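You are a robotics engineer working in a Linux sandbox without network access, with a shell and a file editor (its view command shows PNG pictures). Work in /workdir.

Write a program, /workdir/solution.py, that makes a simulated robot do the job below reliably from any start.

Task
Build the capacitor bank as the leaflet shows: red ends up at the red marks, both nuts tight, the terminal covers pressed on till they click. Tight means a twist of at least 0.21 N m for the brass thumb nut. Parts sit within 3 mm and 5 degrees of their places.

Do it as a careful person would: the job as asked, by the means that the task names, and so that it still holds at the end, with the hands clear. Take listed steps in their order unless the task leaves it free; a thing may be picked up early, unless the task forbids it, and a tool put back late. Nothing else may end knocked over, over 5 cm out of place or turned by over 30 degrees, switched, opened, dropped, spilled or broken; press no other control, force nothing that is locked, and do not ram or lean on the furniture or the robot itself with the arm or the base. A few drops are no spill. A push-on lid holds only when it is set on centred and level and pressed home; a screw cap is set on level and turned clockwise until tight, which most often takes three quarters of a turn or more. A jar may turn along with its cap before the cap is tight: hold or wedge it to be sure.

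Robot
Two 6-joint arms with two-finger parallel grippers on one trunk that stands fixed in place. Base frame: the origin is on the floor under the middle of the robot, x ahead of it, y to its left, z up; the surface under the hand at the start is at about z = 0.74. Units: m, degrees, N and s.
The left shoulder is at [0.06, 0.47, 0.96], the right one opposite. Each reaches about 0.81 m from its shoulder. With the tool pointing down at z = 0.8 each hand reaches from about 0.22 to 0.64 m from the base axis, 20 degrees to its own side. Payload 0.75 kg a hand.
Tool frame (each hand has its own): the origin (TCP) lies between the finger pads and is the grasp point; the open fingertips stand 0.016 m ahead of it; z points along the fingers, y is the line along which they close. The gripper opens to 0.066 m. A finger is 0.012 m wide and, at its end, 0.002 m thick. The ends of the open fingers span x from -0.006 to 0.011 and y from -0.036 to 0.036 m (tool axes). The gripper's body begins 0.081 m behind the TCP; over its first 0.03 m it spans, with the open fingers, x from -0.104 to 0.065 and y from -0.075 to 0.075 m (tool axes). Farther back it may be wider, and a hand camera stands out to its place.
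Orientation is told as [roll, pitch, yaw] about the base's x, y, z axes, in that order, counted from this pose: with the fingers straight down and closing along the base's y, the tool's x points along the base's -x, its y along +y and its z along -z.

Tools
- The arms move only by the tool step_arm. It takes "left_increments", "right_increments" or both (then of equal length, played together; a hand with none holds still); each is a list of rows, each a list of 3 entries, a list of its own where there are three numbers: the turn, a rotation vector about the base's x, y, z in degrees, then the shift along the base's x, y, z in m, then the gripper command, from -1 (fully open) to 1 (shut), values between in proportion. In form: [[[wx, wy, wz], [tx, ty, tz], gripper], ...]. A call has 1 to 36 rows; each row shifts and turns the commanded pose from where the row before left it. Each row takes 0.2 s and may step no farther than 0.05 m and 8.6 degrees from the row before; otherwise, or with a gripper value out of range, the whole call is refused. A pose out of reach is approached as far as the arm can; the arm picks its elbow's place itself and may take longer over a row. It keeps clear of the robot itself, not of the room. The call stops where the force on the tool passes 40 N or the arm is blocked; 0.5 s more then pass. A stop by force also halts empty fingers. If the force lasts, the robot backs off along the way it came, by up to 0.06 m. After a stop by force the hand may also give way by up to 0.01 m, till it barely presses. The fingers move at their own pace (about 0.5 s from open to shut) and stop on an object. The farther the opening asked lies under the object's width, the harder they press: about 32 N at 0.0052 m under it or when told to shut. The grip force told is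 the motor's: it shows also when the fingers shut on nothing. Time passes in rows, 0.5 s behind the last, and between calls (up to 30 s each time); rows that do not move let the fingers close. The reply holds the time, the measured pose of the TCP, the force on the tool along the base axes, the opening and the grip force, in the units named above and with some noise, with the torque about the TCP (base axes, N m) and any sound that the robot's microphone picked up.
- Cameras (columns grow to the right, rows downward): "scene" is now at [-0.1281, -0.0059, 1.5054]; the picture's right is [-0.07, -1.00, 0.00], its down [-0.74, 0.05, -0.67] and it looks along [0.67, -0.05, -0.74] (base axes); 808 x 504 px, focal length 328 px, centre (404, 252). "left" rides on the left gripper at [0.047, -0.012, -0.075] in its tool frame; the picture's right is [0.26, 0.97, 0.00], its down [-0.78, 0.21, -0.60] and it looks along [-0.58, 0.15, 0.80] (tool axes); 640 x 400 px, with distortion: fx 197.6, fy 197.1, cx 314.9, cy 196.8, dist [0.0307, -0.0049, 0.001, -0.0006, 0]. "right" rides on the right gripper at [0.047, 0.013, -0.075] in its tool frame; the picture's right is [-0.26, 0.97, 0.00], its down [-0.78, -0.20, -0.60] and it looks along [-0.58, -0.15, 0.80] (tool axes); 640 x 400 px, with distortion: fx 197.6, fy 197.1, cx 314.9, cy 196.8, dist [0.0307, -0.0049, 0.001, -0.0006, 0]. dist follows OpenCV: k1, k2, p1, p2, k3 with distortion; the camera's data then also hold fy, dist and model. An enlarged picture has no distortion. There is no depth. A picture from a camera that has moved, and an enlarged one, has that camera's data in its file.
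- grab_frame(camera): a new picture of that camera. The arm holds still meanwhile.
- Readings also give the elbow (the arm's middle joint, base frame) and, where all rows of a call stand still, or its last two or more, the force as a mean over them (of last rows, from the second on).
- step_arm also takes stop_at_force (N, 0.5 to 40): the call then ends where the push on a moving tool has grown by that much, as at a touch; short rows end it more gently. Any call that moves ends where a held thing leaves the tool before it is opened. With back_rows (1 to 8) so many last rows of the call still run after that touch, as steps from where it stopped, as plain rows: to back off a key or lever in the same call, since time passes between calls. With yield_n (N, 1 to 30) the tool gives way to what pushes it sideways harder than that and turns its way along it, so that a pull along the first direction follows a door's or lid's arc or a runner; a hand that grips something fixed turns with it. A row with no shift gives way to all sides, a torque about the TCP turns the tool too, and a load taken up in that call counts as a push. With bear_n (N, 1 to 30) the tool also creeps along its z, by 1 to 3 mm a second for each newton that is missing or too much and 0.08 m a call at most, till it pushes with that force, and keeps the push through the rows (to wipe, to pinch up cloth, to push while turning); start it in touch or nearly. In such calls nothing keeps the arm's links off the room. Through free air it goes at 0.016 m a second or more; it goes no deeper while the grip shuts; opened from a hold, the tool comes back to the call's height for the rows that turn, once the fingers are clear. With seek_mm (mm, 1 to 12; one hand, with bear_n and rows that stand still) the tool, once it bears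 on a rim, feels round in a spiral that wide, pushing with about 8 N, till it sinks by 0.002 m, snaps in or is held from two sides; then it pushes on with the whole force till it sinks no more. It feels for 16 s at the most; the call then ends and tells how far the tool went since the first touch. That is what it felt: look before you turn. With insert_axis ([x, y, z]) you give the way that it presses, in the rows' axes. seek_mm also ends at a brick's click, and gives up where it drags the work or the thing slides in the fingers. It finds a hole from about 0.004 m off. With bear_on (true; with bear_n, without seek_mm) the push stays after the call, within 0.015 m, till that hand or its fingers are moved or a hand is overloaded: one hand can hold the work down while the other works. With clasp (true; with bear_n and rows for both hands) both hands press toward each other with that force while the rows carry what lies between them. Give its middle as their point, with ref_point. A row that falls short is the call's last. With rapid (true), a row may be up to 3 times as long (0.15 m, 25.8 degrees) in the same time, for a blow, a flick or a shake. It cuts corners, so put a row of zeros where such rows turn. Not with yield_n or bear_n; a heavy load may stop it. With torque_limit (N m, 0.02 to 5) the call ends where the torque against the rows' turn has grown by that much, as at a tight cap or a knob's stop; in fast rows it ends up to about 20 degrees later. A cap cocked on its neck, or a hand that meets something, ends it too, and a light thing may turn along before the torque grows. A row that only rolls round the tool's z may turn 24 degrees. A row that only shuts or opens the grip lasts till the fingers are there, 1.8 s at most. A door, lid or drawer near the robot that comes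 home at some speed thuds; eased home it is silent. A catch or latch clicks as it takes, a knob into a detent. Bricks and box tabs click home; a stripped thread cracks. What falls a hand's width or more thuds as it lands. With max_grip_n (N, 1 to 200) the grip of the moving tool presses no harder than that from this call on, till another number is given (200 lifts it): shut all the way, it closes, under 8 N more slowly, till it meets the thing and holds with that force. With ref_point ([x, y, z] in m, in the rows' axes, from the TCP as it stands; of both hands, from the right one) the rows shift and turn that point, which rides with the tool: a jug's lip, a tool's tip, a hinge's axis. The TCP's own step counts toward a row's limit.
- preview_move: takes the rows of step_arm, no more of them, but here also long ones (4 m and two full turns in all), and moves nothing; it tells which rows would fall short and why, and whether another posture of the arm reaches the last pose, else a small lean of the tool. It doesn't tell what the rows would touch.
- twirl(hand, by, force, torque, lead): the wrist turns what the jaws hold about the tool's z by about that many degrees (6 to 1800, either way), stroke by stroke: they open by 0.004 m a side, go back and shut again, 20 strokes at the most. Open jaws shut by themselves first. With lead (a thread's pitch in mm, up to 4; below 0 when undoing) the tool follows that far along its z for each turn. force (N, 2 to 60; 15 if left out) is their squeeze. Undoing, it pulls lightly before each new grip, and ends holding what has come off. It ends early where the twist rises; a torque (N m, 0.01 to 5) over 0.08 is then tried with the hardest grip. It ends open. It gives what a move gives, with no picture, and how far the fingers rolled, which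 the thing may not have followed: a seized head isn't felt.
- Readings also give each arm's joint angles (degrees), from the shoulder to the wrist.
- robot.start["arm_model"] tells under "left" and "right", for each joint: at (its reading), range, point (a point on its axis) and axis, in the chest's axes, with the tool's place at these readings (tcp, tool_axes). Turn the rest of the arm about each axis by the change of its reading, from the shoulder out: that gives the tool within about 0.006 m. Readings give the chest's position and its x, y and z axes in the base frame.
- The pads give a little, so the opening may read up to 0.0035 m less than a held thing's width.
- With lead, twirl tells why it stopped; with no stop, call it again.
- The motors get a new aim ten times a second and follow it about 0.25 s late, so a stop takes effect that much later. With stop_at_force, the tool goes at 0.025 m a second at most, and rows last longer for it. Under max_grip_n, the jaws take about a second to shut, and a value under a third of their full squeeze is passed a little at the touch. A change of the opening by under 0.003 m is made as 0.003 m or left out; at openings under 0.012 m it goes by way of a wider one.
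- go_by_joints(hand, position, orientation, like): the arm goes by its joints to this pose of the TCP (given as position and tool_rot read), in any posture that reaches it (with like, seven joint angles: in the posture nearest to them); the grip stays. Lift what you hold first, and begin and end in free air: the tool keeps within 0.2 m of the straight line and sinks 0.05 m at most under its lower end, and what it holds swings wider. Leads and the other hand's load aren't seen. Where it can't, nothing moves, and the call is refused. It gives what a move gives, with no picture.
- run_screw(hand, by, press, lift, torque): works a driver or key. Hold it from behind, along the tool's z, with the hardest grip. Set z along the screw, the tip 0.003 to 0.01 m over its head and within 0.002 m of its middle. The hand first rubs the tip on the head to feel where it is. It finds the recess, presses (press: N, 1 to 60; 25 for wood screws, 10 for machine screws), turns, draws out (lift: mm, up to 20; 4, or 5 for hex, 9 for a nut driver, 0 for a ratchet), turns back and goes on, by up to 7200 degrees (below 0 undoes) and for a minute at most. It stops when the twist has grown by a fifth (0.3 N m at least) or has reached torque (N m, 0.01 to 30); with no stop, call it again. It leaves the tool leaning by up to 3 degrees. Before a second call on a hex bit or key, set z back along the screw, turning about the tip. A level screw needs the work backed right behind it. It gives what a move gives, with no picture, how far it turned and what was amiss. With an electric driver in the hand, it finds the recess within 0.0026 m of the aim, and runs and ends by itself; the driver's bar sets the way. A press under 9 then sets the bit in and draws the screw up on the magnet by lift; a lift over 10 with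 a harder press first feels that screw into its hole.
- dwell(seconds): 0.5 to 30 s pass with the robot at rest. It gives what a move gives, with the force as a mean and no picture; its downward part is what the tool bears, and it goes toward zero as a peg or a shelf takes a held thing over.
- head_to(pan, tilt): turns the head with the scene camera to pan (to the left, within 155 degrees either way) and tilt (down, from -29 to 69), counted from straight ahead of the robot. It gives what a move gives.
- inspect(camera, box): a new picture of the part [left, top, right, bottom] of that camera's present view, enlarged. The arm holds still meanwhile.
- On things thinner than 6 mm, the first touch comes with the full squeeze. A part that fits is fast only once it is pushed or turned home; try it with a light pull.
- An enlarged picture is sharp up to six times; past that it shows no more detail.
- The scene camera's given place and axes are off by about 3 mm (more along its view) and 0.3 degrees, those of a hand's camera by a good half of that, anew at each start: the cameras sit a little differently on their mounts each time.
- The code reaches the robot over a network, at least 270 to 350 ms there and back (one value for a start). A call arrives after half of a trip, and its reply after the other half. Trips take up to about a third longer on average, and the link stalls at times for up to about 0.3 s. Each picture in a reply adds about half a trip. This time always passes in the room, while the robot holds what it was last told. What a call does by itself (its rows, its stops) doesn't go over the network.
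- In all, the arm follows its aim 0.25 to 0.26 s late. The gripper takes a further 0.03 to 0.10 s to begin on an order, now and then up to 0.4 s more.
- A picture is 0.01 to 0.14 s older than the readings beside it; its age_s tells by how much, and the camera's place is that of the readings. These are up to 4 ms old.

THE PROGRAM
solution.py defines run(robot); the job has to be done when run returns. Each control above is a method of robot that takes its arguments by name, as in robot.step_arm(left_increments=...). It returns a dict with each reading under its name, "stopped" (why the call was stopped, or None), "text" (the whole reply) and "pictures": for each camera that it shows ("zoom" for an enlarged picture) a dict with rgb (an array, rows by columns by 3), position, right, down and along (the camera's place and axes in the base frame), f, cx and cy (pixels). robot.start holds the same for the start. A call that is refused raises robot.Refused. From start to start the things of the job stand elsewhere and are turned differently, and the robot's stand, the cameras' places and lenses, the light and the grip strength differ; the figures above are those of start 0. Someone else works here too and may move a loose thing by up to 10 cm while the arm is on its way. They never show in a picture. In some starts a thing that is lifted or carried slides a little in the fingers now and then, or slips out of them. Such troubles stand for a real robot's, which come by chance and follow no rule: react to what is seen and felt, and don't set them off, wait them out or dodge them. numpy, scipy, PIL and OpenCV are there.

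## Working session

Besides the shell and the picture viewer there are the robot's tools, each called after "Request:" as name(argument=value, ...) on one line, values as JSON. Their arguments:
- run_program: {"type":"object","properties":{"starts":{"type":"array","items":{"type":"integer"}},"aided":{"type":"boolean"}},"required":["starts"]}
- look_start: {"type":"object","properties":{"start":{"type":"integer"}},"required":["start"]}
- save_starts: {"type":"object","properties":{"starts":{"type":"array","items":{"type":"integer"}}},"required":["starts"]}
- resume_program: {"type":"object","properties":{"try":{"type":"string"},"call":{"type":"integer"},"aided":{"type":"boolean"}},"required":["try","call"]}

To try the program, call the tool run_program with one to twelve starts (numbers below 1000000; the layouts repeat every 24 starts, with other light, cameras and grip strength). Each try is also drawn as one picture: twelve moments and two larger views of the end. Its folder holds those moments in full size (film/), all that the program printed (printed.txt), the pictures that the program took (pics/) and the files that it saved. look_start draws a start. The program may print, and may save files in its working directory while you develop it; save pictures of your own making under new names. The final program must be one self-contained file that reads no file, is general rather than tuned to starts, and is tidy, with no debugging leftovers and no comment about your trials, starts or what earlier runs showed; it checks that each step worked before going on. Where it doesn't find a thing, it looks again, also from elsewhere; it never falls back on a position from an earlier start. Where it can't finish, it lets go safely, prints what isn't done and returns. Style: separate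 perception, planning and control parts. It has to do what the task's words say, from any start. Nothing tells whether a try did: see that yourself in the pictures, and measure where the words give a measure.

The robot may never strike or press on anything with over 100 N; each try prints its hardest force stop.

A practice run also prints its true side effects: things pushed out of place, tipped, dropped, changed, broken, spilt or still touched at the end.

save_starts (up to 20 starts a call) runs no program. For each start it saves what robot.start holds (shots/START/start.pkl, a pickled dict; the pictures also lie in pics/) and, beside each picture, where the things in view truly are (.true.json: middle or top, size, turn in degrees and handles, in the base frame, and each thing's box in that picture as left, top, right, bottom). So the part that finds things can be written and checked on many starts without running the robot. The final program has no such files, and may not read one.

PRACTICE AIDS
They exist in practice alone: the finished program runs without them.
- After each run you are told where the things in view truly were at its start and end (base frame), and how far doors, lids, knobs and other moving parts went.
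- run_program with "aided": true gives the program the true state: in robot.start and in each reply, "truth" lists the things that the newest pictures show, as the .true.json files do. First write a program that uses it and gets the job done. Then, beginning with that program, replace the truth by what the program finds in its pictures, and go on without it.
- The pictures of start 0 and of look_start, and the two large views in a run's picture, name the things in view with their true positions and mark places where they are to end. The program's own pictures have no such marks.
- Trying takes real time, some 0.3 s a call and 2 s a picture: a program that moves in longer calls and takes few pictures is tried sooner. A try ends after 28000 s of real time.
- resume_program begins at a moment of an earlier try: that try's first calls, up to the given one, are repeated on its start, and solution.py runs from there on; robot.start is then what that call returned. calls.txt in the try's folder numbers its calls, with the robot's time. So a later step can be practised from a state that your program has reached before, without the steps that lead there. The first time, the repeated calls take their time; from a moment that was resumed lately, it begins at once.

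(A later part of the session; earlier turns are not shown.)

Request:
run_program(starts=[120,125,129,131,132,133,134,135,137,138,139,141])

```text
start 120: the program ran to its end; ended at 1909 s after 1283 calls; force stops 0; side effects: none; picture: runs/052_start120/film.png
truly, at the start (base frame, m): capacitor cell middle [0.32, 0.221, 0.763], turned 1.0 degrees; capacitor cell middle [0.471, 0.228, 0.792], turned 74.0 degrees; capacitor cell middle [0.355, 0.043, 0.763], turned -65.0 degrees; capacitor cell middle [0.395, 0.152, 0.792], turned 102.0 degrees; capacitor cell middle [0.657, 0.183, 0.763], turned -54.0 degrees; capacitor cell middle [0.547, 0.228, 0.792], turned 130.0 degrees; link bar middle [0.329, -0.099, 0.756], turned 3.0 degrees; link bar middle [0.331, -0.151, 0.756], turned 0.0 degrees; link bar middle [0.332, -0.203, 0.756], turned 2.0 degrees; link bar middle [0.334, -0.255, 0.756], turned 4.0 degrees; link bar middle [0.336, -0.307, 0.756], turned 1.0 degrees; cell spacer middle [0.564, -0.163, 0.759], turned -87.0 degrees; clamp bar middle [0.641, -0.159, 0.761], turned -87.0 degrees; red terminal middle [0.621, -0.399, 0.756], turned -8.0 degrees; white terminal middle [0.519, -0.456, 0.756], turned -137.0 degrees; red terminal cover middle [0.406, -0.404, 0.751], turned -105.0 degrees
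truly, at the end (base frame, m): capacitor cell middle [0.471, -0.156, 0.799], turned 150.0 degrees; capacitor cell middle [0.471, -0.103, 0.799], turned 34.0 degrees; capacitor cell middle [0.471, -0.052, 0.799], turned 150.0 degrees; capacitor cell middle [0.47, -0.001, 0.799], turned 43.0 degrees; capacitor cell middle [0.471, -0.26, 0.799], turned 150.0 degrees; capacitor cell middle [0.472, -0.209, 0.799], turned 2.0 degrees; link bar middle [0.471, -0.026, 0.756], turned 90.0 degrees; link bar middle [0.471, -0.13, 0.756], turned 90.0 degrees; link bar middle [0.471, -0.235, 0.756], turned 90.0 degrees; cell spacer middle [0.471, -0.131, 0.821], turned -90.0 degrees; clamp bar middle [0.47, -0.131, 0.849], turned -90.0 degrees; red terminal middle [0.471, -0.001, 0.855], turned 26.0 degrees; white terminal middle [0.471, -0.26, 0.855], turned -99.0 degrees; red terminal cover middle [0.471, -0.001, 0.867], turned -133.0 degrees; brass thumb nut middle [0.471, 0.054, 0.86], turned 19.0 degrees; black terminal cover middle [0.471, -0.26, 0.867], turned -46.0 degrees
The capacitor bank is built. Both covers clicked, and the wrist felt 0.42 and 0.44 N m at the nuts.

start 125: the program ran to its end; ended at 2066 s after 1424 calls; force stops 0; side effects: none; picture: runs/052_start125/film.png
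truly, at the start (base frame, m): capacitor cell middle [0.311, 0.008, 0.763], turned 117.0 degrees; capacitor cell middle [0.413, 0.243, 0.792], turned 71.0 degrees; capacitor cell middle [0.653, 0.149, 0.763], turned 14.0 degrees; capacitor cell middle [0.333, 0.172, 0.792], turned 99.0 degrees; capacitor cell middle [0.566, 0.133, 0.763], turned -2.0 degrees; capacitor cell middle [0.489, 0.239, 0.792], turned 127.0 degrees; link bar middle [0.313, -0.099, 0.756], turned 5.0 degrees; link bar middle [0.316, -0.151, 0.756], turned 2.0 degrees; link bar middle [0.319, -0.202, 0.756], turned 4.0 degrees; link bar middle [0.323, -0.254, 0.756], turned 6.0 degrees; link bar middle [0.326, -0.306, 0.756], turned 3.0 degrees; cell spacer middle [0.52, -0.13, 0.759], turned -90.0 degrees; clamp bar middle [0.597, -0.13, 0.761], turned -90.0 degrees; red terminal middle [0.575, -0.381, 0.756], turned -48.0 degrees; white terminal middle [0.543, -0.439, 0.756], turned -38.0 degrees; red terminal cover middle [0.411, -0.379, 0.751], turned -101.0 degrees
truly, at the end (base frame, m): capacitor cell middle [0.419, -0.05, 0.799], turned -30.0 degrees; capacitor cell middle [0.42, -0.101, 0.799], turned 53.0 degrees; capacitor cell middle [0.421, -0.257, 0.799], turned 90.0 degrees; capacitor cell middle [0.42, -0.206, 0.799], turned 6.0 degrees; capacitor cell middle [0.42, -0.154, 0.799], turned 149.0 degrees; capacitor cell middle [0.419, 0.002, 0.799], turned -17.0 degrees; link bar middle [0.42, -0.024, 0.756], turned -90.0 degrees; link bar middle [0.42, -0.128, 0.756], turned 90.0 degrees; link bar middle [0.419, -0.232, 0.756], turned -90.0 degrees; cell spacer middle [0.42, -0.128, 0.821], turned -90.0 degrees; clamp bar middle [0.419, -0.129, 0.849], turned -90.0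 degrees; red terminal middle [0.419, 0.001, 0.855], turned -11.0 degrees; white terminal middle [0.42, -0.258, 0.855], turned -2.0 degrees; red terminal cover middle [0.419, 0.001, 0.867], turned -141.0 degrees; brass thumb nut middle [0.419, 0.055, 0.86], turned 132.0 degrees; black terminal cover middle [0.42, -0.258, 0.867], turned 6.0 degrees
The capacitor bank is built. Both covers clicked, and the wrist felt 0.39 and 0.33 N m at the nuts.

start 129: the program ran to its end; ended at 2167 s after 1369 calls; force stops 0; side effects: none; picture: runs/052_start129/film.png
truly, at the start (base frame, m): capacitor cell middle [0.319, 0.228, 0.763], turned -128.0 degrees; capacitor cell middle [0.49, 0.244, 0.792], turned 76.0 degrees; capacitor cell middle [0.356, 0.04, 0.763], turned -138.0 degrees; capacitor cell middle [0.416, 0.166, 0.792], turned 104.0 degrees; capacitor cell middle [0.693, 0.182, 0.763], turned -148.0 degrees; capacitor cell middle [0.565, 0.246, 0.792], turned 132.0 degrees; link bar middle [0.337, -0.062, 0.756], turned 8.0 degrees; link bar middle [0.343, -0.113, 0.756], turned 5.0 degrees; link bar middle [0.349, -0.165, 0.756], turned 7.0 degrees; link bar middle [0.355, -0.217, 0.756], turned 9.0 degrees; link bar middle [0.362, -0.268, 0.756], turned 6.0 degrees; cell spacer middle [0.57, -0.13, 0.759], turned -90.0 degrees; clamp bar middle [0.647, -0.13, 0.761], turned -90.0 degrees; red terminal middle [0.612, -0.43, 0.756], turned 96.0 degrees; white terminal middle [0.524, -0.381, 0.756], turned -56.0 degrees; red terminal cover middle [0.306, -0.335, 0.751], turned -15.0 degrees
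truly, at the end (base frame, m): capacitor cell middle [0.471, -0.051, 0.799], turned 150.0 degrees; capacitor cell middle [0.471, -0.102, 0.799], turned 58.0 degrees; capacitor cell middle [0.471, -0.154, 0.799], turned 150.0 degrees; capacitor cell middle [0.471, 0.001, 0.799], turned 8.0 degrees; capacitor cell middle [0.471, -0.259, 0.799], turned -180.0 degrees; capacitor cell middle [0.472, -0.206, 0.799], turned -23.0 degrees; link bar middle [0.471, -0.025, 0.756], turned 90.0 degrees; link bar middle [0.472, -0.129, 0.756], turned 90.0 degrees; link bar middle [0.471, -0.233, 0.756], turned -90.0 degrees; cell spacer middle [0.472, -0.129, 0.821], turned -90.0 degrees; clamp bar middle [0.471, -0.13, 0.849], turned -90.0 degrees; red terminal middle [0.472, 0.0, 0.855], turned 145.0 degrees; white terminal middle [0.471, -0.259, 0.855], turned 28.0 degrees; red terminal cover middle [0.472, 0.0, 0.867], turned -73.0 degrees; brass thumb nut middle [0.472, 0.055, 0.86], turned -171.0 degrees; black terminal cover middle [0.471, -0.259, 0.867], turned 25.0 degrees
The capacitor bank is built. Both covers clicked, and the wrist felt 0.43 and 0.37 N m at the nuts.

start 131: the program ran to its end; ended at 2147 s after 1412 calls; force stops 0; side effects: none; picture: runs/052_start131/film.png
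truly, at the start (base frame, m): capacitor cell middle [0.313, 0.185, 0.763], turned 115.0 degrees; capacitor cell middle [0.471, 0.178, 0.792], turned 74.0 degrees; capacitor cell middle [0.67, 0.125, 0.763], turned 52.0 degrees; capacitor cell middle [0.395, 0.102, 0.792], turned 102.0 degrees; capacitor cell middle [0.323, 0.002, 0.763], turned -22.0 degrees; capacitor cell middle [0.547, 0.178, 0.792], turned 130.0 degrees; link bar middle [0.372, -0.124, 0.756], turned -9.0 degrees; link bar middle [0.364, -0.175, 0.756], turned -12.0 degrees; link bar middle [0.355, -0.227, 0.756], turned -10.0 degrees; link bar middle [0.346, -0.278, 0.756], turned -8.0 degrees; link bar middle [0.337, -0.329, 0.756], turned -11.0 degrees; cell spacer middle [0.563, -0.172, 0.759], turned -88.0 degrees; clamp bar middle [0.64, -0.169, 0.761], turned -88.0 degrees; red terminal middle [0.629, -0.521, 0.756], turned 103.0 degrees; white terminal middle [0.454, -0.564, 0.756], turned -126.0 degrees; red terminal cover middle [0.346, -0.441, 0.751], turned 18.0 degrees
truly, at the end (base frame, m): capacitor cell middle [0.47, -0.102, 0.799], turned 150.0 degrees; capacitor cell middle [0.469, -0.05, 0.799], turned 28.0 degrees; capacitor cell middle [0.471, -0.311, 0.799], turned 90.0 degrees; capacitor cell middle [0.47, -0.154, 0.799], turned -145.0 degrees; capacitor cell middle [0.47, -0.206, 0.799], turned 150.0 degrees; capacitor cell middle [0.47, -0.258, 0.799], turned -15.0 degrees; link bar middle [0.47, -0.077, 0.756], turned -89.0 degrees; link bar middle [0.47, -0.181, 0.756], turned 90.0 degrees; link bar middle [0.47, -0.285, 0.756], turned 90.0 degrees; cell spacer middle [0.47, -0.181, 0.821], turned -90.0 degrees; clamp bar middle [0.469, -0.182, 0.849], turned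 -90.0 degrees; red terminal middle [0.47, -0.051, 0.855], turned 148.0 degrees; white terminal middle [0.471, -0.311, 0.855], turned -65.0 degrees; red terminal cover middle [0.47, -0.051, 0.867], turned -21.0 degrees; brass thumb nut middle [0.47, -0.365, 0.86], turned 19.0 degrees; black terminal cover middle [0.471, -0.311, 0.867], turned 123.0 degrees
The capacitor bank is built. Both covers clicked, and the wrist felt 0.46 and 0.47 N m at the nuts.

start 132: the program ran to its end; ended at 2146 s after 1393 calls; force stops 1, the hardest at 40 N; side effects: none; picture: runs/052_start132/film.png
truly, at the start (base frame, m): capacitor cell middle [0.34, 0.046, 0.763], turned -10.0 degrees; capacitor cell middle [0.467, 0.231, 0.792], turned 80.0 degrees; capacitor cell middle [0.302, 0.214, 0.763], turned 102.0 degrees; capacitor cell middle [0.399, 0.147, 0.792], turned 108.0 degrees; capacitor cell middle [0.675, 0.098, 0.763], turned 154.0 degrees; capacitor cell middle [0.543, 0.239, 0.792], turned 136.0 degrees; link bar middle [0.333, -0.053, 0.756], turned 5.0 degrees; link bar middle [0.337, -0.105, 0.756], turned 2.0 degrees; link bar middle [0.341, -0.157, 0.756], turned 4.0 degrees; link bar middle [0.345, -0.209, 0.756], turned 6.0 degrees; link bar middle [0.349, -0.261, 0.756], turned 3.0 degrees; cell spacer middle [0.562, -0.144, 0.759], turned -88.0 degrees; clamp bar middle [0.639, -0.141, 0.761], turned -88.0 degrees; red terminal middle [0.59, -0.401, 0.756], turned 177.0 degrees; white terminal middle [0.56, -0.504, 0.756], turned -145.0 degrees; red terminal cover middle [0.433, -0.416, 0.751], turned 2.0 degrees
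truly, at the end (base frame, m): capacitor cell middle [0.471, -0.154, 0.799], turned 150.0 degrees; capacitor cell middle [0.47, 0.0, 0.799], turned 21.0 degrees; capacitor cell middle [0.47, -0.051, 0.799], turned 150.0 degrees; capacitor cell middle [0.471, -0.102, 0.799], turned -14.0 degrees; capacitor cell middle [0.472, -0.258, 0.799], turned -86.0 degrees; capacitor cell middle [0.471, -0.207, 0.799], turned 3.0 degrees; link bar middle [0.47, -0.025, 0.756], turned 90.0 degrees; link bar middle [0.471, -0.129, 0.756], turned 90.0 degrees; link bar middle [0.471, -0.233, 0.756], turned -90.0 degrees; cell spacer middle [0.471, -0.129, 0.821], turned -90.0 degrees; clamp bar middle [0.47, -0.13, 0.849], turned -90.0 degrees; red terminal middle [0.47, 0.0, 0.855], turned -165.0 degrees; white terminal middle [0.471, -0.259, 0.855], turned -137.0 degrees; red terminal cover middle [0.47, 0.0, 0.867], turned -16.0 degrees; brass thumb nut middle [0.47, 0.054, 0.86], turned 172.0 degrees; black terminal cover middle [0.471, -0.259, 0.867], turned 84.0 degrees
The capacitor bank is built. Both covers clicked, and the wrist felt 0.42 and 0.31 N m at the nuts.

start 133: the program ran to its end; ended at 1980 s after 1274 calls; force stops 0; side effects: none; picture: runs/052_start133/film.png
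truly, at the start (base frame, m): capacitor cell middle [0.336, 0.242, 0.792], turned -127.0 degrees; capacitor cell middle [0.412, 0.233, 0.792], turned 67.0 degrees; capacitor cell middle [0.548, 0.122, 0.763], turned 64.0 degrees; capacitor cell middle [0.327, 0.167, 0.792], turned 95.0 degrees; capacitor cell middle [0.624, 0.147, 0.763], turned -138.0 degrees; capacitor cell middle [0.487, 0.224, 0.792], turned 123.0 degrees; link bar middle [0.289, -0.086, 0.756], turned 9.0 degrees; link bar middle [0.297, -0.138, 0.756], turned 6.0 degrees; link bar middle [0.304, -0.189, 0.756], turned 8.0 degrees; link bar middle [0.311, -0.241, 0.756], turned 10.0 degrees; link bar middle [0.318, -0.292, 0.756], turned 7.0 degrees; cell spacer middle [0.505, -0.137, 0.759], turned -90.0 degrees; clamp bar middle [0.582, -0.137, 0.761], turned -90.0 degrees; red terminal middle [0.57, -0.385, 0.756], turned 99.0 degrees; white terminal middle [0.424, -0.514, 0.756], turned 176.0 degrees; red terminal cover middle [0.321, -0.461, 0.751], turned -56.0 degrees
truly, at the end (base frame, m): capacitor cell middle [0.421, -0.051, 0.799], turned 70.0 degrees; capacitor cell middle [0.42, 0.0, 0.799], turned 27.0 degrees; capacitor cell middle [0.421, -0.156, 0.799], turned 120.0 degrees; capacitor cell middle [0.421, -0.209, 0.799], turned 36.0 degrees; capacitor cell middle [0.422, -0.26, 0.799], turned 130.0 degrees; capacitor cell middle [0.421, -0.104, 0.799], turned -12.0 degrees; link bar middle [0.421, -0.025, 0.756], turned -90.0 degrees; link bar middle [0.421, -0.13, 0.756], turned 91.0 degrees; link bar middle [0.421, -0.234, 0.756], turned -90.0 degrees; cell spacer middle [0.421, -0.13, 0.821], turned -90.0 degrees; clamp bar middle [0.42, -0.131, 0.849], turned -90.0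 degrees; red terminal middle [0.42, 0.0, 0.855], turned 146.0 degrees; white terminal middle [0.422, -0.26, 0.855], turned -150.0 degrees; red terminal cover middle [0.42, 0.0, 0.867], turned -99.0 degrees; brass thumb nut middle [0.42, 0.054, 0.86], turned 156.0 degrees; black terminal cover middle [0.422, -0.26, 0.867], turned -123.0 degrees
The capacitor bank is built. Both covers clicked, and the wrist felt 0.44 and 0.43 N m at the nuts.

start 134: the program ran to its end; ended at 2180 s after 1353 calls; force stops 1, the hardest at 40 N; side effects: none; picture: runs/052_start134/film.png
truly, at the start (base frame, m): capacitor cell middle [0.306, 0.183, 0.763], turned -67.0 degrees; capacitor cell middle [0.481, 0.239, 0.792], turned 71.0 degrees; capacitor cell middle [0.35, 0.053, 0.763], turned -88.0 degrees; capacitor cell middle [0.4, 0.168, 0.792], turned 99.0 degrees; capacitor cell middle [0.674, 0.201, 0.763], turned 38.0 degrees; capacitor cell middle [0.557, 0.234, 0.792], turned 127.0 degrees; link bar middle [0.335, -0.032, 0.756], turned 0.0 degrees; link bar middle [0.334, -0.084, 0.756], turned -3.0 degrees; link bar middle [0.332, -0.136, 0.756], turned -1.0 degrees; link bar middle [0.331, -0.188, 0.756], turned 1.0 degrees; link bar middle [0.33, -0.24, 0.756], turned -2.0 degrees; cell spacer middle [0.56, -0.148, 0.759], turned -91.0 degrees; clamp bar middle [0.637, -0.149, 0.761], turned -91.0 degrees; red terminal middle [0.397, -0.352, 0.756], turned -112.0 degrees; white terminal middle [0.481, -0.399, 0.756], turned 150.0 degrees; red terminal cover middle [0.358, -0.297, 0.751], turned 97.0 degrees
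truly, at the end (base frame, m): capacitor cell middle [0.47, -0.051, 0.799], turned 151.0 degrees; capacitor cell middle [0.47, -0.102, 0.799], turned 50.0 degrees; capacitor cell middle [0.471, -0.156, 0.799], turned 151.0 degrees; capacitor cell middle [0.469, 0.0, 0.799], turned 4.0 degrees; capacitor cell middle [0.471, -0.258, 0.799], turned 151.0 degrees; capacitor cell middle [0.471, -0.207, 0.799], turned -30.0 degrees; link bar middle [0.47, -0.026, 0.756], turned 91.0 degrees; link bar middle [0.471, -0.129, 0.756], turned 90.0 degrees; link bar middle [0.471, -0.233, 0.756], turned 90.0 degrees; cell spacer middle [0.471, -0.129, 0.821], turned -90.0 degrees; clamp bar middle [0.47, -0.13, 0.849], turned -90.0 degrees; red terminal middle [0.47, 0.0, 0.855], turned -135.0 degrees; white terminal middle [0.471, -0.259, 0.855], turned -124.0 degrees; red terminal cover middle [0.47, 0.0, 0.867], turned 176.0 degrees; brass thumb nut middle [0.47, 0.054, 0.86], turned 84.0 degrees; black terminal cover middle [0.471, -0.259, 0.867], turned -88.0 degrees
The capacitor bank is built. Both covers clicked, and the wrist felt 0.45 and 0.37 N m at the nuts.

start 135: the program ran to its end; ended at 2009 s after 1332 calls; force stops 0; side effects: none; picture: runs/052_start135/film.png
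truly, at the start (base frame, m): capacitor cell middle [0.263, 0.245, 0.763], turned -74.0 degrees; capacitor cell middle [0.442, 0.274, 0.792], turned 71.0 degrees; capacitor cell middle [0.67, 0.217, 0.763], turned 67.0 degrees; capacitor cell middle [0.362, 0.203, 0.792], turned 99.0 degrees; capacitor cell middle [0.293, 0.109, 0.763], turned 126.0 degrees; capacitor cell middle [0.518, 0.269, 0.792], turned 127.0 degrees; link bar middle [0.322, -0.007, 0.756], turned 1.0 degrees; link bar middle [0.323, -0.059, 0.756], turned -2.0 degrees; link bar middle [0.323, -0.111, 0.756], turned 0.0 degrees; link bar middle [0.324, -0.163, 0.756], turned 2.0 degrees; link bar middle [0.324, -0.215, 0.756], turned -1.0 degrees; cell spacer middle [0.507, -0.122, 0.759], turned -89.0 degrees; clamp bar middle [0.584, -0.121, 0.761], turned -89.0 degrees; red terminal middle [0.491, -0.374, 0.756], turned -161.0 degrees; white terminal middle [0.388, -0.385, 0.756], turned 147.0 degrees; red terminal cover middle [0.321, -0.402, 0.751], turned -70.0 degrees
truly, at the end (base frame, m): capacitor cell middle [0.415, -0.104, 0.799], turned 151.0 degrees; capacitor cell middle [0.414, -0.002, 0.799], turned 57.0 degrees; capacitor cell middle [0.416, -0.208, 0.799], turned -177.0 degrees; capacitor cell middle [0.414, -0.052, 0.799], turned 12.0 degrees; capacitor cell middle [0.416, -0.156, 0.799], turned 150.0 degrees; capacitor cell middle [0.414, 0.051, 0.799], turned -54.0 degrees; link bar middle [0.414, 0.024, 0.756], turned 91.0 degrees; link bar middle [0.414, -0.079, 0.756], turned 90.0 degrees; link bar middle [0.415, -0.183, 0.756], turned -90.0 degrees; cell spacer middle [0.415, -0.079, 0.821], turned -90.0 degrees; clamp bar middle [0.414, -0.079, 0.849],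 turned -90.0 degrees; red terminal middle [0.414, 0.051, 0.855], turned -176.0 degrees; white terminal middle [0.416, -0.208, 0.855], turned 160.0 degrees; red terminal cover middle [0.414, 0.051, 0.867], turned -105.0 degrees; brass thumb nut middle [0.413, 0.105, 0.86], turned -65.0 degrees; black terminal cover middle [0.416, -0.208, 0.867], turned 149.0 degrees
The capacitor bank is built. Both covers clicked, and the wrist felt 0.49 and 0.47 N m at the nuts.

start 137: the program ran to its end; ended at 1219 s after 729 calls; force stops 0; side effects: none; picture: runs/052_start137/film.png
truly, at the start (base frame, m): capacitor cell middle [0.325, 0.231, 0.763], turned 75.0 degrees; capacitor cell middle [0.471, 0.228, 0.792], turned 74.0 degrees; capacitor cell middle [0.624, 0.16, 0.763], turned -41.0 degrees; capacitor cell middle [0.395, 0.152, 0.792], turned 102.0 degrees; capacitor cell middle [0.547, 0.152, 0.792], turned -64.0 degrees; capacitor cell middle [0.547, 0.228, 0.792], turned 130.0 degrees; link bar middle [0.343, -0.107, 0.756], turned -5.0 degrees; link bar middle [0.338, -0.159, 0.756], turned -8.0 degrees; link bar middle [0.333, -0.211, 0.756], turned -6.0 degrees; link bar middle [0.328, -0.262, 0.756], turned -4.0 degrees; link bar middle [0.323, -0.314, 0.756], turned -7.0 degrees; cell spacer middle [0.569, -0.144, 0.759], turned -90.0 degrees; clamp bar middle [0.646, -0.143, 0.761], turned -90.0 degrees; red terminal middle [0.589, -0.44, 0.756], turned 24.0 degrees; white terminal middle [0.719, -0.422, 0.756], turned 178.0 degrees; red terminal cover middle [0.443, -0.372, 0.751], turned 46.0 degrees
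truly, at the end (base frame, m): capacitor cell middle [0.472, -0.156, 0.799], turned 150.0 degrees; capacitor cell middle [0.472, 0.0, 0.799], turned -126.0 degrees; capacitor cell middle [0.471, -0.26, 0.799], turned 120.0 degrees; capacitor cell middle [0.471, -0.104, 0.799], turned 19.0 degrees; capacitor cell middle [0.471, -0.052, 0.799], turned 34.0 degrees; capacitor cell middle [0.472, -0.208, 0.799], turned 6.0 degrees; link bar middle [0.472, -0.078, 0.841], turned 90.0 degrees; link bar middle [0.471, -0.13, 0.756], turned 90.0 degrees; link bar middle [0.472, -0.181, 0.841], turned 90.0 degrees; cell spacer middle [0.472, -0.129, 0.821], turned -90.0 degrees; clamp bar middle [0.646, -0.143, 0.761], turned -90.0 degrees; red terminal middle [0.473, 0.001, 0.855], turned 42.0 degrees; white terminal middle [0.804, -0.463, 0.756], turned 177.0 degrees; red terminal cover middle [0.443, -0.372, 0.751], turned 46.0 degrees; brass thumb nut middle [0.505, -0.374, 0.746], turned -12.0 degrees; black terminal cover middle [0.39, -0.491, 0.751], turned -123.0 degrees
Stopped, as no white terminal can be gripped. Not done: white terminal, clamp bar, nut 1, nut 2, tightening the nuts, red cover, black cover, clearing the hands.

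start 138: the program ran to its end; ended at 1999 s after 1273 calls; force stops 0; side effects: none; picture: runs/052_start138/film.png
truly, at the start (base frame, m): capacitor cell middle [0.315, 0.081, 0.763], turned 139.0 degrees; capacitor cell middle [0.471, 0.228, 0.792], turned 74.0 degrees; capacitor cell middle [0.32, 0.195, 0.763], turned 83.0 degrees; capacitor cell middle [0.395, 0.152, 0.792], turned 102.0 degrees; capacitor cell middle [0.686, 0.148, 0.763], turned 86.0 degrees; capacitor cell middle [0.547, 0.228, 0.792], turned 130.0 degrees; link bar middle [0.357, -0.003, 0.756], turned 1.0 degrees; link bar middle [0.357, -0.055, 0.756], turned -2.0 degrees; link bar middle [0.358, -0.107, 0.756], turned 0.0 degrees; link bar middle [0.358, -0.159, 0.756], turned 2.0 degrees; link bar middle [0.359, -0.211, 0.756], turned -1.0 degrees; cell spacer middle [0.567, -0.123, 0.759], turned -91.0 degrees; clamp bar middle [0.644, -0.124, 0.761], turned -91.0 degrees; red terminal middle [0.434, -0.387, 0.756], turned 179.0 degrees; white terminal middle [0.464, -0.503, 0.756], turned 46.0 degrees; red terminal cover middle [0.308, -0.379, 0.751], turned 59.0 degrees
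truly, at the end (base frame, m): capacitor cell middle [0.473, -0.051, 0.799], turned 150.0 degrees; capacitor cell middle [0.474, 0.001, 0.799], turned 80.0 degrees; capacitor cell middle [0.473, -0.155, 0.799], turned 150.0 degrees; capacitor cell middle [0.473, -0.104, 0.799], turned 19.0 degrees; capacitor cell middle [0.472, -0.259, 0.799], turned 119.0 degrees; capacitor cell middle [0.473, -0.208, 0.799], turned -20.0 degrees; link bar middle [0.474, -0.026, 0.756], turned 89.0 degrees; link bar middle [0.474, -0.13, 0.756], turned 89.0 degrees; link bar middle [0.472, -0.234, 0.756], turned 90.0 degrees; cell spacer middle [0.473, -0.13, 0.821], turned -90.0 degrees; clamp bar middle [0.472, -0.13, 0.849], turned -91.0 degrees; red terminal middle [0.474, 0.0, 0.855], turned 147.0 degrees; white terminal middle [0.472, -0.259, 0.855], turned 76.0 degrees; red terminal cover middle [0.474, 0.0, 0.867], turned 174.0 degrees; brass thumb nut middle [0.475, 0.054, 0.86], turned -58.0 degrees; black terminal cover middle [0.472, -0.259, 0.867], turned -80.0 degrees
The capacitor bank is built. Both covers clicked, and the wrist felt 0.49 and 0.47 N m at the nuts.

start 139: the program ran to its end; ended at 1881 s after 1218 calls; force stops 0; side effects: none; picture: runs/052_start139/film.png
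truly, at the start (base frame, m): capacitor cell middle [0.331, 0.049, 0.763], turned -28.0 degrees; capacitor cell middle [0.428, 0.22, 0.792], turned 68.0 degrees; capacitor cell middle [0.641, 0.173, 0.763], turned 76.0 degrees; capacitor cell middle [0.344, 0.152, 0.792], turned 96.0 degrees; capacitor cell middle [0.36, 0.29, 0.763], turned -170.0 degrees; capacitor cell middle [0.503, 0.212, 0.792], turned 124.0 degrees; link bar middle [0.347, -0.077, 0.756], turned 1.0 degrees; link bar middle [0.347, -0.129, 0.756], turned -2.0 degrees; link bar middle [0.346, -0.181, 0.756], turned 0.0 degrees; link bar middle [0.346, -0.233, 0.756], turned 2.0 degrees; link bar middle [0.346, -0.285, 0.756], turned -1.0 degrees; cell spacer middle [0.569, -0.135, 0.759], turned -90.0 degrees; clamp bar middle [0.646, -0.135, 0.761], turned -90.0 degrees; red terminal middle [0.536, -0.415, 0.756], turned 39.0 degrees; white terminal middle [0.538, -0.495, 0.756], turned 81.0 degrees; red terminal cover middle [0.478, -0.392, 0.751], turned 7.0 degrees
truly, at the end (base frame, m): capacitor cell middle [0.468, -0.051, 0.799], turned 151.0 degrees; capacitor cell middle [0.47, -0.208, 0.799], turned 42.0 degrees; capacitor cell middle [0.47, -0.26, 0.799], turned -180.0 degrees; capacitor cell middle [0.468, -0.001, 0.799], turned 21.0 degrees; capacitor cell middle [0.469, -0.156, 0.799], turned 120.0 degrees; capacitor cell middle [0.469, -0.103, 0.799], turned -17.0 degrees; link bar middle [0.468, -0.026, 0.756], turned 91.0 degrees; link bar middle [0.469, -0.13, 0.756], turned 90.0 degrees; link bar middle [0.469, -0.234, 0.756], turned 90.0 degrees; cell spacer middle [0.469, -0.13, 0.821], turned -90.0 degrees; clamp bar middle [0.468, -0.13, 0.849], turned -90.0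 degrees; red terminal middle [0.468, -0.001, 0.855], turned 30.0 degrees; white terminal middle [0.47, -0.26, 0.855], turned 112.0 degrees; red terminal cover middle [0.468, -0.001, 0.867], turned -19.0 degrees; brass thumb nut middle [0.468, 0.054, 0.86], turned 36.0 degrees; black terminal cover middle [0.47, -0.26, 0.867], turned 172.0 degrees
The capacitor bank is built. Both covers clicked, and the wrist felt 0.45 and 0.43 N m at the nuts.

start 141: the program ran to its end; ended at 2100 s after 1433 calls; force stops 0; side effects: none; picture: runs/052_start141/film.png
truly, at the start (base frame, m): capacitor cell middle [0.318, 0.183, 0.763], turned -63.0 degrees; capacitor cell middle [0.421, 0.378, 0.792], turned 74.0 degrees; capacitor cell middle [0.623, 0.316, 0.763], turned 78.0 degrees; capacitor cell middle [0.345, 0.302, 0.792], turned 102.0 degrees; capacitor cell middle [0.497, 0.302, 0.792], turned -64.0 degrees; capacitor cell middle [0.497, 0.378, 0.792], turned 130.0 degrees; link bar middle [0.286, 0.091, 0.756], turned 1.0 degrees; link bar middle [0.286, 0.039, 0.756], turned -2.0 degrees; link bar middle [0.286, -0.013, 0.756], turned 0.0 degrees; link bar middle [0.286, -0.065, 0.756], turned 2.0 degrees; link bar middle [0.286, -0.117, 0.756], turned -1.0 degrees; cell spacer middle [0.511, -0.018, 0.759], turned -91.0 degrees; clamp bar middle [0.588, -0.019, 0.761], turned -91.0 degrees; red terminal middle [0.554, -0.267, 0.756], turned 73.0 degrees; white terminal middle [0.432, -0.31, 0.756], turned 2.0 degrees; red terminal cover middle [0.361, -0.221, 0.751], turned -97.0 degrees
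truly, at the end (base frame, m): capacitor cell middle [0.421, -0.108, 0.799], turned 150.0 degrees; capacitor cell middle [0.42, -0.005, 0.799], turned 71.0 degrees; capacitor cell middle [0.421, -0.057, 0.799], turned 150.0 degrees; capacitor cell middle [0.419, 0.099, 0.799], turned 76.0 degrees; capacitor cell middle [0.418, 0.151, 0.799], turned -87.0 degrees; capacitor cell middle [0.42, 0.047, 0.799], turned 53.0 degrees; link bar middle [0.419, 0.125, 0.756], turned -89.0 degrees; link bar middle [0.42, 0.021, 0.756], turned -90.0 degrees; link bar middle [0.421, -0.083, 0.756], turned 91.0 degrees; cell spacer middle [0.42, 0.021, 0.821], turned -90.0 degrees; clamp bar middle [0.419, 0.021, 0.849], turned -90.0 degrees; red terminal middle [0.418, 0.15, 0.855], turned 114.0 degrees; white terminal middle [0.422, -0.109, 0.855], turned 23.0 degrees; red terminal cover middle [0.418, 0.15, 0.867], turned -115.0 degrees; brass thumb nut middle [0.421, -0.163, 0.86], turned -64.0 degrees; black terminal cover middle [0.422, -0.109, 0.867], turned 66.0 degrees
The capacitor bank is built. Both covers clicked, and the wrist felt 0.45 and 0.44 N m at the nuts.
```

```bash
cd /workdir/dev; cmp ../solution.py final_ctx14a.py && echo same; ls ../runs/052_start137 ../runs/052_start137/film; for s in 132 134; do echo == $s; grep -n -i -B2 -A2 "stop" ../runs/052_start$s/calls.txt | cut -c1-260 | head -20; done; tail -60 ../runs/052_start137/calls.txt | cut -c1-170
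```

```text
same
../runs/052_start137:
calls.txt
film
film.png
pics
printed.txt
solution.py

../runs/052_start137/film:
00_0s.png
01_62s.png
02_119s.png
03_174s.png
04_258s.png
05_373s.png
06_463s.png
07_652s.png
08_896s.png
09_1104s.png
10_1162s.png
11_1219s.png
== 132
== 134
670 1143.0 s grab_frame
671 1143.5 s inspect
672 1144.0 s inspect
673 1144.5 s inspect
674 1145.0 s inspect
675 1145.6 s inspect
676 1146.1 s inspect
677 1149.4 s step_arm
678 1151.6 s step_arm
679 1153.9 s step_arm
680 1156.1 s step_arm
681 1158.0 s step_arm
682 1159.0 s go_by_joints
683 1160.9 s step_arm
684 1161.9 s go_by_joints
685 1162.3 s grab_frame
686 1162.8 s inspect
687 1163.3 s inspect
688 1163.8 s inspect
689 1164.4 s inspect
690 1164.9 s inspect
691 1165.4 s inspect
692 1168.6 s step_arm
693 1170.8 s step_arm
694 1173.1 s step_arm
695 1175.3 s step_arm
696 1177.2 s step_arm
697 1178.3 s go_by_joints
698 1180.1 s step_arm
699 1181.2 s go_by_joints
700 1181.5 s grab_frame
701 1182.0 s inspect
702 1182.5 s inspect
703 1183.1 s inspect
704 1183.6 s inspect
705 1184.1 s inspect
706 1184.6 s inspect
707 1187.9 s step_arm
708 1190.1 s step_arm
709 1192.4 s step_arm
710 1194.6 s step_arm
711 1196.5 s step_arm
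712 1197.5 s go_by_joints
713 1199.4 s step_arm
714 1200.5 s go_by_joints
715 1200.8 s grab_frame
716 1201.3 s inspect
717 1201.8 s inspect
718 1202.3 s inspect
719 1202.9 s inspect
720 1203.4 s inspect
721 1203.9 s inspect
722 1207.3 s step_arm
723 1209.6 s step_arm
724 1211.0 s step_arm
725 1213.3 s step_arm
726 1215.1 s step_arm
727 1216.2 s go_by_joints
728 1218.0 s step_arm
729 1219.1 s go_by_joints
```

View /workdir/runs/052_start137/film.png

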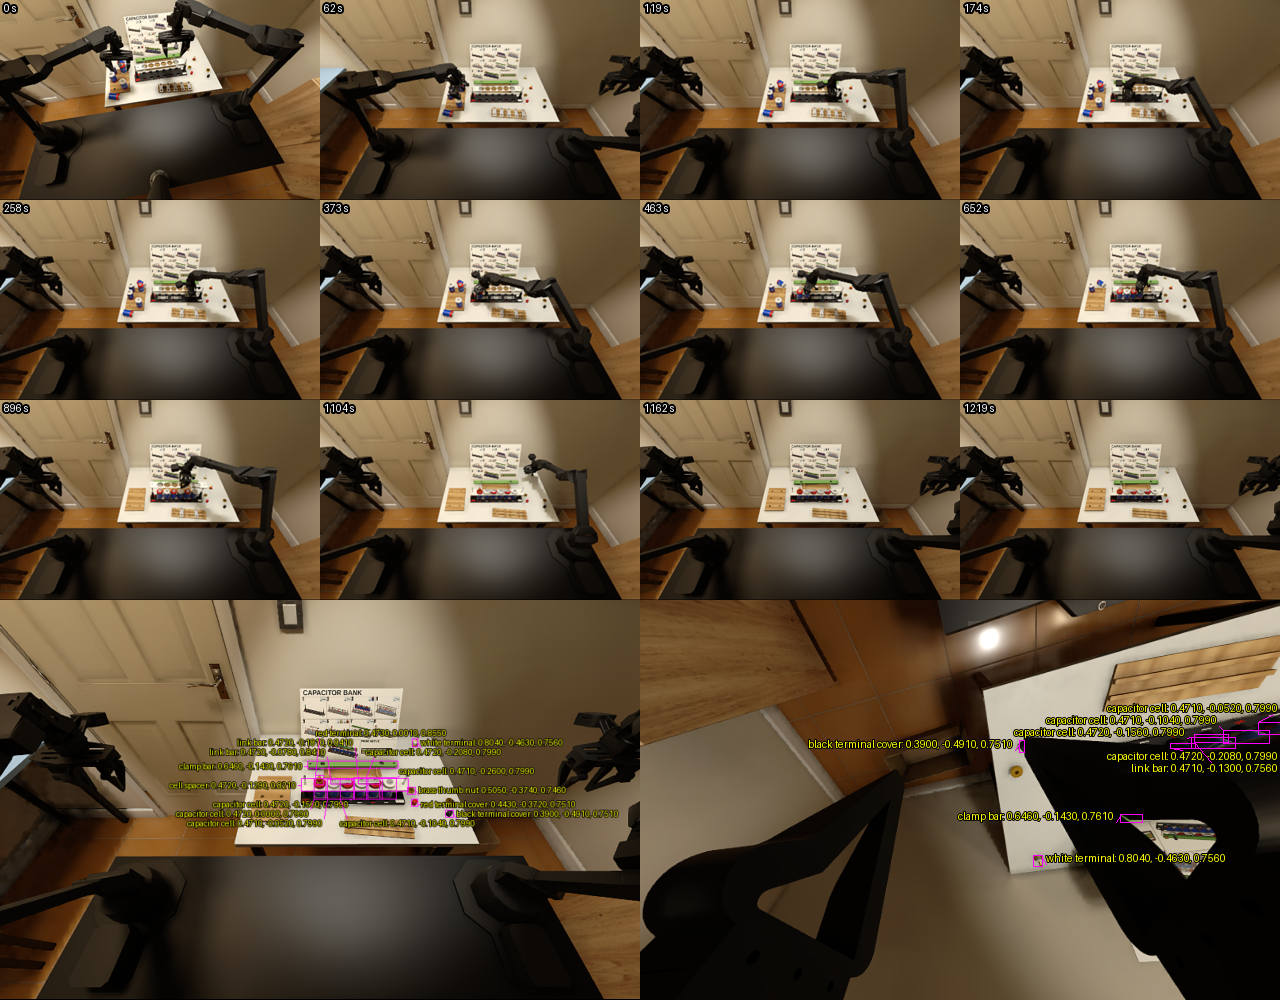

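```bash
cd /workdir/dev; sed -n 50,330p src/50_grips.py
```

```text
def gape(kind):
    """The opening with which the fingers come down on a part."""
    return min(width_of(kind) + (9 if kind == "bar" else 14) * MM, WIDEST)


def tool_pose(p, forward, closing):
    forward = unit(forward)
    closing = unit(closing - np.dot(closing, forward) * forward)
    return pose(p, np.array([np.cross(closing, forward), closing, forward]).T)


def spins(kind):
    """The turns about its own axis that leave a part as it is."""
    return [pose(R=about(2, a * DEG)) for a in range(0, 360, 180 if kind in PLATES else 15)]


def guides(part):
    """The points of a part that meet its guides first."""
    low, high = part.shape.bounds
    ends = {"link": 0.03, "spacer": 0.184, "bar": 0.184}.get(part.kind, 0)
    return carry(part.T, [(0, y, (low if part.axis[2] > 0 else high)[2]) for y in {-ends, ends}])


def grips_from_above(kind, underside=-1.0):
    """Tool poses in an upright part's frame, each with a cost. The fingertips stay above a height in that frame.

    A round part's axis crosses the pads well behind their tips, or it would be squeezed out. The hand may lean
    along the pads, lean across them on the bar, and take a plate a little off its middle.
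    """
    width, height, lowest = np.array(PINCH[kind.split()[-1]]) * MM
    height, lowest = height + 7 * MM * (kind not in PLATES + ("cell",)), max(lowest, underside + 0.7 * MM)
    leans = np.arange(-35, 36, 5) * DEG
    tilts = np.array([-20, -15, -10, 0, 10, 15, 20] if kind == "bar" else [0]) * DEG
    offsets = np.array([-40, -26, -13, 0, 13, 26, 40] if kind in LONG else [-7, 0, 7] if kind == "link" else [0]) * MM
    for lean, tilt, offset in itertools.product(leans, tilts, offsets):
        T = pose((0, offset, height), about(1, tilt) @ about(0, lean)) @ tool_pose((0, 0, 0), -Z, X)
        corner = abs(T[2, 0]) * 6 * MM + abs(T[2, 1]) * width / 2
        reach = (height - lowest - corner) / -T[2, 2] if kind != "cell" else height - lowest
        cost = (lean / (22 * DEG)) ** 2 + (tilt / (15 * DEG)) ** 2 + (offset / (20 * MM)) ** 2
        yield cost, T @ pose(Z * (reach - TIP))


def end_frame(end):
    """A cell's frame turned so that its z points to an end (1 red, -1 white)."""
    return pose(R=np.eye(3) if end > 0 else UPSIDE_DOWN)


def grips_on_lying(cell, end):
    """Tool poses on a lying cell that leave one end free for the other hand, each with a cost."""
    way = end * cell.axis
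    across = unit(np.cross(way, Z))
    for lean, tilt, side in itertools.product(np.arange(0, 51, 10) * DEG, np.arange(-36, 37, 6) * DEG, (1, -1)):
        R = turn(way * tilt) @ turn(across * lean)
        T = tool_pose(cell.p - 10 * MM * way, R @ -Z, R @ across * side)
        yield ((lean - 10 * DEG) / (35 * DEG)) ** 2 + (tilt / (16 * DEG)) ** 2, T @ pose(Z * (5.5 * MM - TIP))


def has_fallen(part):
    """Whether a terminal, a nut or a cover doesn't stand on its base."""
    return part.kind not in PLATES + ("cell",) and part.axis[2] < 0.9


def grips_on_fallen(part):
    """Tool poses that pinch a fallen part across its axis. The nearer to a grip from its top, the less they cost."""
    _, height, lowest = np.array(PINCH[part.kind.split()[-1]]) * MM
    across, corners = np.cross(part.axis, Z), np.array([(-6 * MM, 0, TIP), (6 * MM, 0, TIP)])
    closings = unit([across, -across]) if size(across) > 0.5 else [spin[:3, 0] for spin in spins(part.kind)]
    for closing, lean in itertools.product(closings, np.arange(-48, 49, 4) * DEG):
        T = tool_pose(carry(part.T, Z * height), turn(closing * lean) @ -Z, closing) @ pose(Z * (6 * MM - TIP))
        T = shifted(T, part.axis * max(lowest - carry(inverse(part.T) @ T, corners)[:, 2].min(), 0))
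        T = shifted(T, Z * max(TABLE + MM - carry(T, corners)[:, 2].min(), 0))
        yield angle(T[:3, 2], -part.axis) / (2 * DEG), T


def grips_from_afar(part):
    """Flat grips by the very fingertips, on the top of a standing part or on an end of a lying one."""
    low, high = (bound[2] for bound in part.shape.bounds)
    across = np.cross(part.axis, Z)
    if size(across) > 0.5:
        heights, closings = (0.6 * low, 0.6 * high), unit([across, -across])
    else:
        heights, closings = [high - 5 * MM if part.axis[2] > 0 else low + 5 * MM], [T[:3, 0] for T in spins(part.kind)]
    for height, closing, lean in itertools.product(heights, closings, np.arange(-60, 61, 5) * DEG):
        yield tool_pose(carry(part.T, Z * height), turn(closing * lean) @ -Z, closing) @ pose(Z * (5 * MM - TIP))


def backed(T, distance, toward=None):
    """A tool pose drawn back between the pads: along the fingers, or as nearly toward a direction as may be."""
    way = -T[:3, 2] if toward is None else unit(toward - (toward @ T[:3, 1]) * T[:3, 1])
    return shifted(T, way * distance)


def strain(arm, T):
    """How awkward a pose is for an arm: infinite out of reach."""
    q = arm.calibration.joints(T)
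    if arm.chain.ease(q) < 0:
        return np.inf
    q = q / DEG
    stretch = (max(64 - q[2], 0) / 20) ** 2 + (max(52 - q[2], 0) / 5) ** 2 + (max(q[1] - 62, 0) / 3) ** 2
    return stretch + (max(35 - q[4], q[4] - 108, 0) / 15) ** 2 + (q[3] / 120) ** 2 + (q[5] / 150) ** 4


def crowding(arm, room, T, opening, floor=TABLE + 0.015, spare=0.0):
    """How close to other things a hand comes at a pose: infinite if it has no room to spare."""
    hand, *fingers, forearm, _ = arm_bodies(arm.calibration, arm.calibration.joints(T), opening)
    gaps = room.clearance([hand, forearm], floor) - spare, room.clearance(fingers, 0) - spare
    if gaps[0] < 0.001 or gaps[1] < -0.0015:
        return np.inf
    return (max(0.016 - gaps[0], 0) / 0.008) ** 2 + (max(0.005 - gaps[1], 0) / 0.004) ** 2


def cheapest(options, surcharge):
    """Of (cost, option) pairs, that with the least cost + surcharge(option). The cost is infinite if none will do."""
    best = np.inf, None
    for cost, option in sorted(options, key=lambda pair: pair[0]):
        if cost >= best[0]:
            break
        total = cost + surcharge(option)
        if total < best[0]:
            best = total, option
    return best


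def best_stance(arm, room, options, opening, rise):
    """Of (cost, tool pose) pairs, the best to come down on from rise above."""
    options = [(cost + (strain(arm, T) + strain(arm, shifted(T, Z * rise))) / 2, T) for cost, T in options]
    gaps = 0.004, rise / 2
    return cheapest(options, lambda T: max(crowding(arm, room, backed(T, gap, Z), opening) for gap in gaps))


def stances(kind, T, grip):
    """The tool poses that hold a part at pose T with one grip."""
    return [(0, T @ spin @ grip) for spin in spins(kind)]


def upright(T):
    """The same body's frame with its z upward."""
    return T @ end_frame(T[2, 2])


def plan_carry(arm, room, part, goal, rise):
    """The cost of taking an upright part to a goal with one hand, and the tool's pose to pick it up."""
    width, picks = width_of(part.kind), {}

    def both_ends(option):
        number, grip = option
        cost, picks[number] = best_stance(arm, room, stances(part.kind, upright(part.T), grip), gape(part.kind), 0.045)
        if goal is None or cost == np.inf:
            return cost
        return cost + 1.5 * best_stance(arm, room, stances(part.kind, goal, grip), width + 0.006, rise)[0]

    grips = grips_from_above(part.kind, TABLE - part.p[2])
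    cost, option = cheapest([(cost, (k, grip)) for k, (cost, grip) in enumerate(grips)], both_ends)
    return cost, picks[option[0]] if option else None


def plan_cell(placer, helper, room, cell, goal):
    """The cost of bringing a cell to the hand that puts it in at a goal, the hand to pick it up, and its pose."""
    top = np.sign(goal[2, 2])
    if abs(cell.axis[2]) > 0.7:
        ways = ((helper, None, 0), (placer, None, 40)) if cell.axis[2] * top < 0 else \
            ((placer, upright(goal), 3), (helper, upright(goal), 3), (helper, None, 60))
        options = [(extra, arm, plan_carry(arm, room, cell, target, 0.03)) for arm, target, extra in ways]
    else:
        options = [(extra, arm, best_stance(arm, room, grips_on_lying(cell, end * top), gape("cell"), 0.045))
                   for arm, end, extra in ((helper, 1, 5), (helper, -1, 17), (placer, -1, 15), (placer, 1, 30))]
    return min(((cost + extra, arm, tool) for extra, arm, (cost, tool) in options), key=lambda option: option[0])


def placing_grips(arm, room, goal):
    """The grips, in a cell's frame, by which a hand can put it in at a goal, each with a cost. The best come first."""
    costs = [(cost + 1.5 * best_stance(arm, room, stances("cell", upright(goal), grip), 0.052, 0.03)[0],
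              end_frame(goal[2, 2]) @ grip) for cost, grip in grips_from_above("cell")]
    return sorted(costs, key=lambda pair: pair[0])


def plan_handover(giver, taker, room, grip):
    """The cost of passing a cell in the air to a grip (in the cell's frame, at any spin), and both tools' poses."""
    grips = {giver: inverse(giver.hold), taker: grip}
    axial = max(grips, key=lambda arm: abs(grips[arm][2, 2]) + 0.1 * (arm.side == "right"))
    to_end = end_frame(-grips[axial][2, 2])
    around, gaps = spins("cell")[::2], []
    for spin in around:
        pairs = [(backed(grips[giver], a), backed(spin @ grip, b)) for a, b in ((0, 0), (0.03, 0), (0, 0.03))]
        gaps.append(min(Room(hand_bodies(give, WIDEST), []).clearance(hand_bodies(take, WIDEST), -1)
                        for give, take in pairs))
    tight = np.where(np.array(gaps) > 0.006, (np.maximum(0.025 - np.array(gaps), 0) / 0.008) ** 2, np.inf)
    options, count = [], len(around)
    if tight.min() == np.inf:
        return np.inf, None
    for x, y, z, heading, rise in itertools.product((0.31, 0.37), (-0.08, -0.02, 0.04), (0.85, 0.88, 0.92, 0.97),
                                                    (90, 125), (0, 25, 50)):
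        frame = pose((x, y, z), about(2, axial.aside * heading * DEG) @ about(1, (90 - rise) * DEG)) @ to_end
        gives, takes = ([frame @ spin @ held for spin in around] for held in grips.values())
        costs = np.add.outer([strain(giver, T) for T in gives], [strain(taker, T) for T in takes]) \
            + tight[(np.arange(count) - np.arange(count)[:, None]) % count] + (z - 0.85) / 0.04
        options += [(costs.flat[k], (gives[k // count], takes[k % count])) for k in np.argsort(costs, None)[:10]]

    def surcharge(poses):
        cost = sum(strain(arm, backed(T, 0.06)) / 2 for arm, T in zip(grips, poses))
        if room.clearance([Body(giver.load.shape, poses[0] @ giver.hold)]) < 0.015:
            return np.inf
        for gap, (arm, T) in itertools.product((0, 0.07, 0.035, 0.018, 0.052), zip(grips, poses)):
            if cost < np.inf:
                cost += crowding(arm, room, backed(T, gap), WIDEST, TABLE + 0.03, 0.008) / 2
        return cost

    return cheapest(options, surcharge)


def passing_grips(taker, placer, room, goal):
    """The grips, in a cell's frame, by which a hand may take it over on the way to its goal. The best come first."""
    from_below = end_frame(-goal[2, 2]) @ tool_pose(Z * (PINCH["cell"][2] * MM + TIP), -Z, X)
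    if taker is not placer:
        return [from_below] + [tool_pose(X * (TIP - 6 * MM), -X, Y * side) for side in (1, -1)]
    return [grip for cost, grip in placing_grips(taker, room, goal)[:4] if cost < np.inf] + [from_below]


def turning_stance(arm, seat):
    """The tool's pose to turn the nut of a seat, as upright as a bent elbow allows, and how far it may roll."""
    knurl, skew = PINCH["nut"][1] * MM, 8 * DEG   # the pads give enough to hold a nut so much askew
    out = unit((seat[:3, 3] - arm.chain.shoulder) * (1, 1, 0))
    for lean in np.arange(0, 45, 0.5) * DEG:
        tips = (4.2 + 12 * np.sin(min(lean, skew)) + 5 * np.sin(max(lean - skew, 0))) * MM
        T = tool_pose(seat[:3, 3] + Z * knurl, np.sin(lean) * out - np.cos(lean) * Z, np.cross(Z, out)) \
            @ pose(Z * (knurl - tips - TIP))
        if arm.calibration.joints(T)[2] > arm.chain.BENT + (35 if lean <= skew else 40) * DEG:
            break
    return T, 155 * DEG if lean <= skew else max(np.arcsin(np.sin(skew) / np.sin(lean)), 25 * DEG)


def laying_cost(kind, T):
    """The cost of letting a part go on the table in a pose: little if it then stands, more if it lies on its side."""
    tilt = angle((upright(T) if kind in PLATES else T)[:3, 2], Z)
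    rests = [angle(rest[:3, 2], Z) for rest in rest_poses(kind, True) + rest_poses(kind) * (kind != "cell")]
    return min(rest / (3 * DEG) + ((tilt - rest) / ((4 if rest else 6) * DEG)) ** 2 for rest in rests)


def plan_laying(arm, room, vacated):
    """The tool's pose to lay its load where a part lay before: as a like one lay there, or else on the bare table."""
    part, leaning, options = arm.load, [], []
    for pitch in () if part.kind in LONG else np.arange(-48, 49, 4) * DEG:
        T = pose(R=about(1, pitch) @ FINGERS_DOWN)
        lowest = carry(T @ arm.hold, part.shape.probes)[:, 2].min()
        leaning.append((laying_cost(part.kind, T @ arm.hold), shifted(T, Z * (TABLE - lowest))))
    for spot in vacated:
        if spot.kind == part.kind and not has_fallen(spot):
            ends = [np.eye(4)] + [pose(R=UPSIDE_DOWN)] * (part.kind in PLATES + ("cell",))
            options += [option for end in ends for option in stances(part.kind, spot.T @ end, inverse(arm.hold))]
        if carry(spot.T, spot.shape.probes)[:, 2].min() < TABLE + 3 * MM:
            for (cost, T), yaw in itertools.product(leaning, np.arange(0, 360, 20) * DEG):
                T = pose(spot.p * (1, 1, 0), about(2, yaw)) @ T
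                lengthwise = abs((T @ arm.hold)[:3, 2] @ unit((spot.p - arm.chain.shoulder) * (1, 1, 0)))
                options += [(5 + cost + 4 * lengthwise, T)] * (cost < 80)

    def surcharge(T):
        free = room.clearance([Body(part.shape, T @ arm.hold)], 0) > 0.008
        return best_stance(arm, room, [(0, T)], width_of(part.kind) + 0.008, 0.04)[0] if free else np.inf

    return cheapest([(cost + strain(arm, T), T) for cost, T in options], surcharge)[1]


def plan_drawing(arm, room, part):
    """A grip by which to pinch a part at arm's length, and a nearer pose for that part. None if there is none."""
    def cramped(T):
        return strain(arm, T) + crowding(arm, room, T, gape(part.kind), TABLE + 4 * MM)

    def blocked(twist):
        poses = [nudged(part.T, share * twist) for share in (0.3, 0.6, 1)]
        free = room.clearance([Body(part.shape, T) for T in poses], 0) > 0.006
        return max(cramped(T @ grip) for T in poses) if free else np.inf

    _, tool = cheapest([(strain(arm, T), T) for T in grips_from_afar(part)], cramped)
    if tool is None:
        return None, None
    grip, back = inverse(part.T) @ tool, unit((arm.chain.shoulder - part.p) * (1, 1, 0))
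    twists = [(2 * short + (inward + abs(spin)) / 30,
               np.r_[turn(Z * arm.aside * inward * DEG) @ back * (0.1 - 0.035 * short), Z * spin * DEG])
              for short, inward, spin in itertools.product((0, 1), (0, 25, 50), (0, -15, 15, -30, 30))]
```

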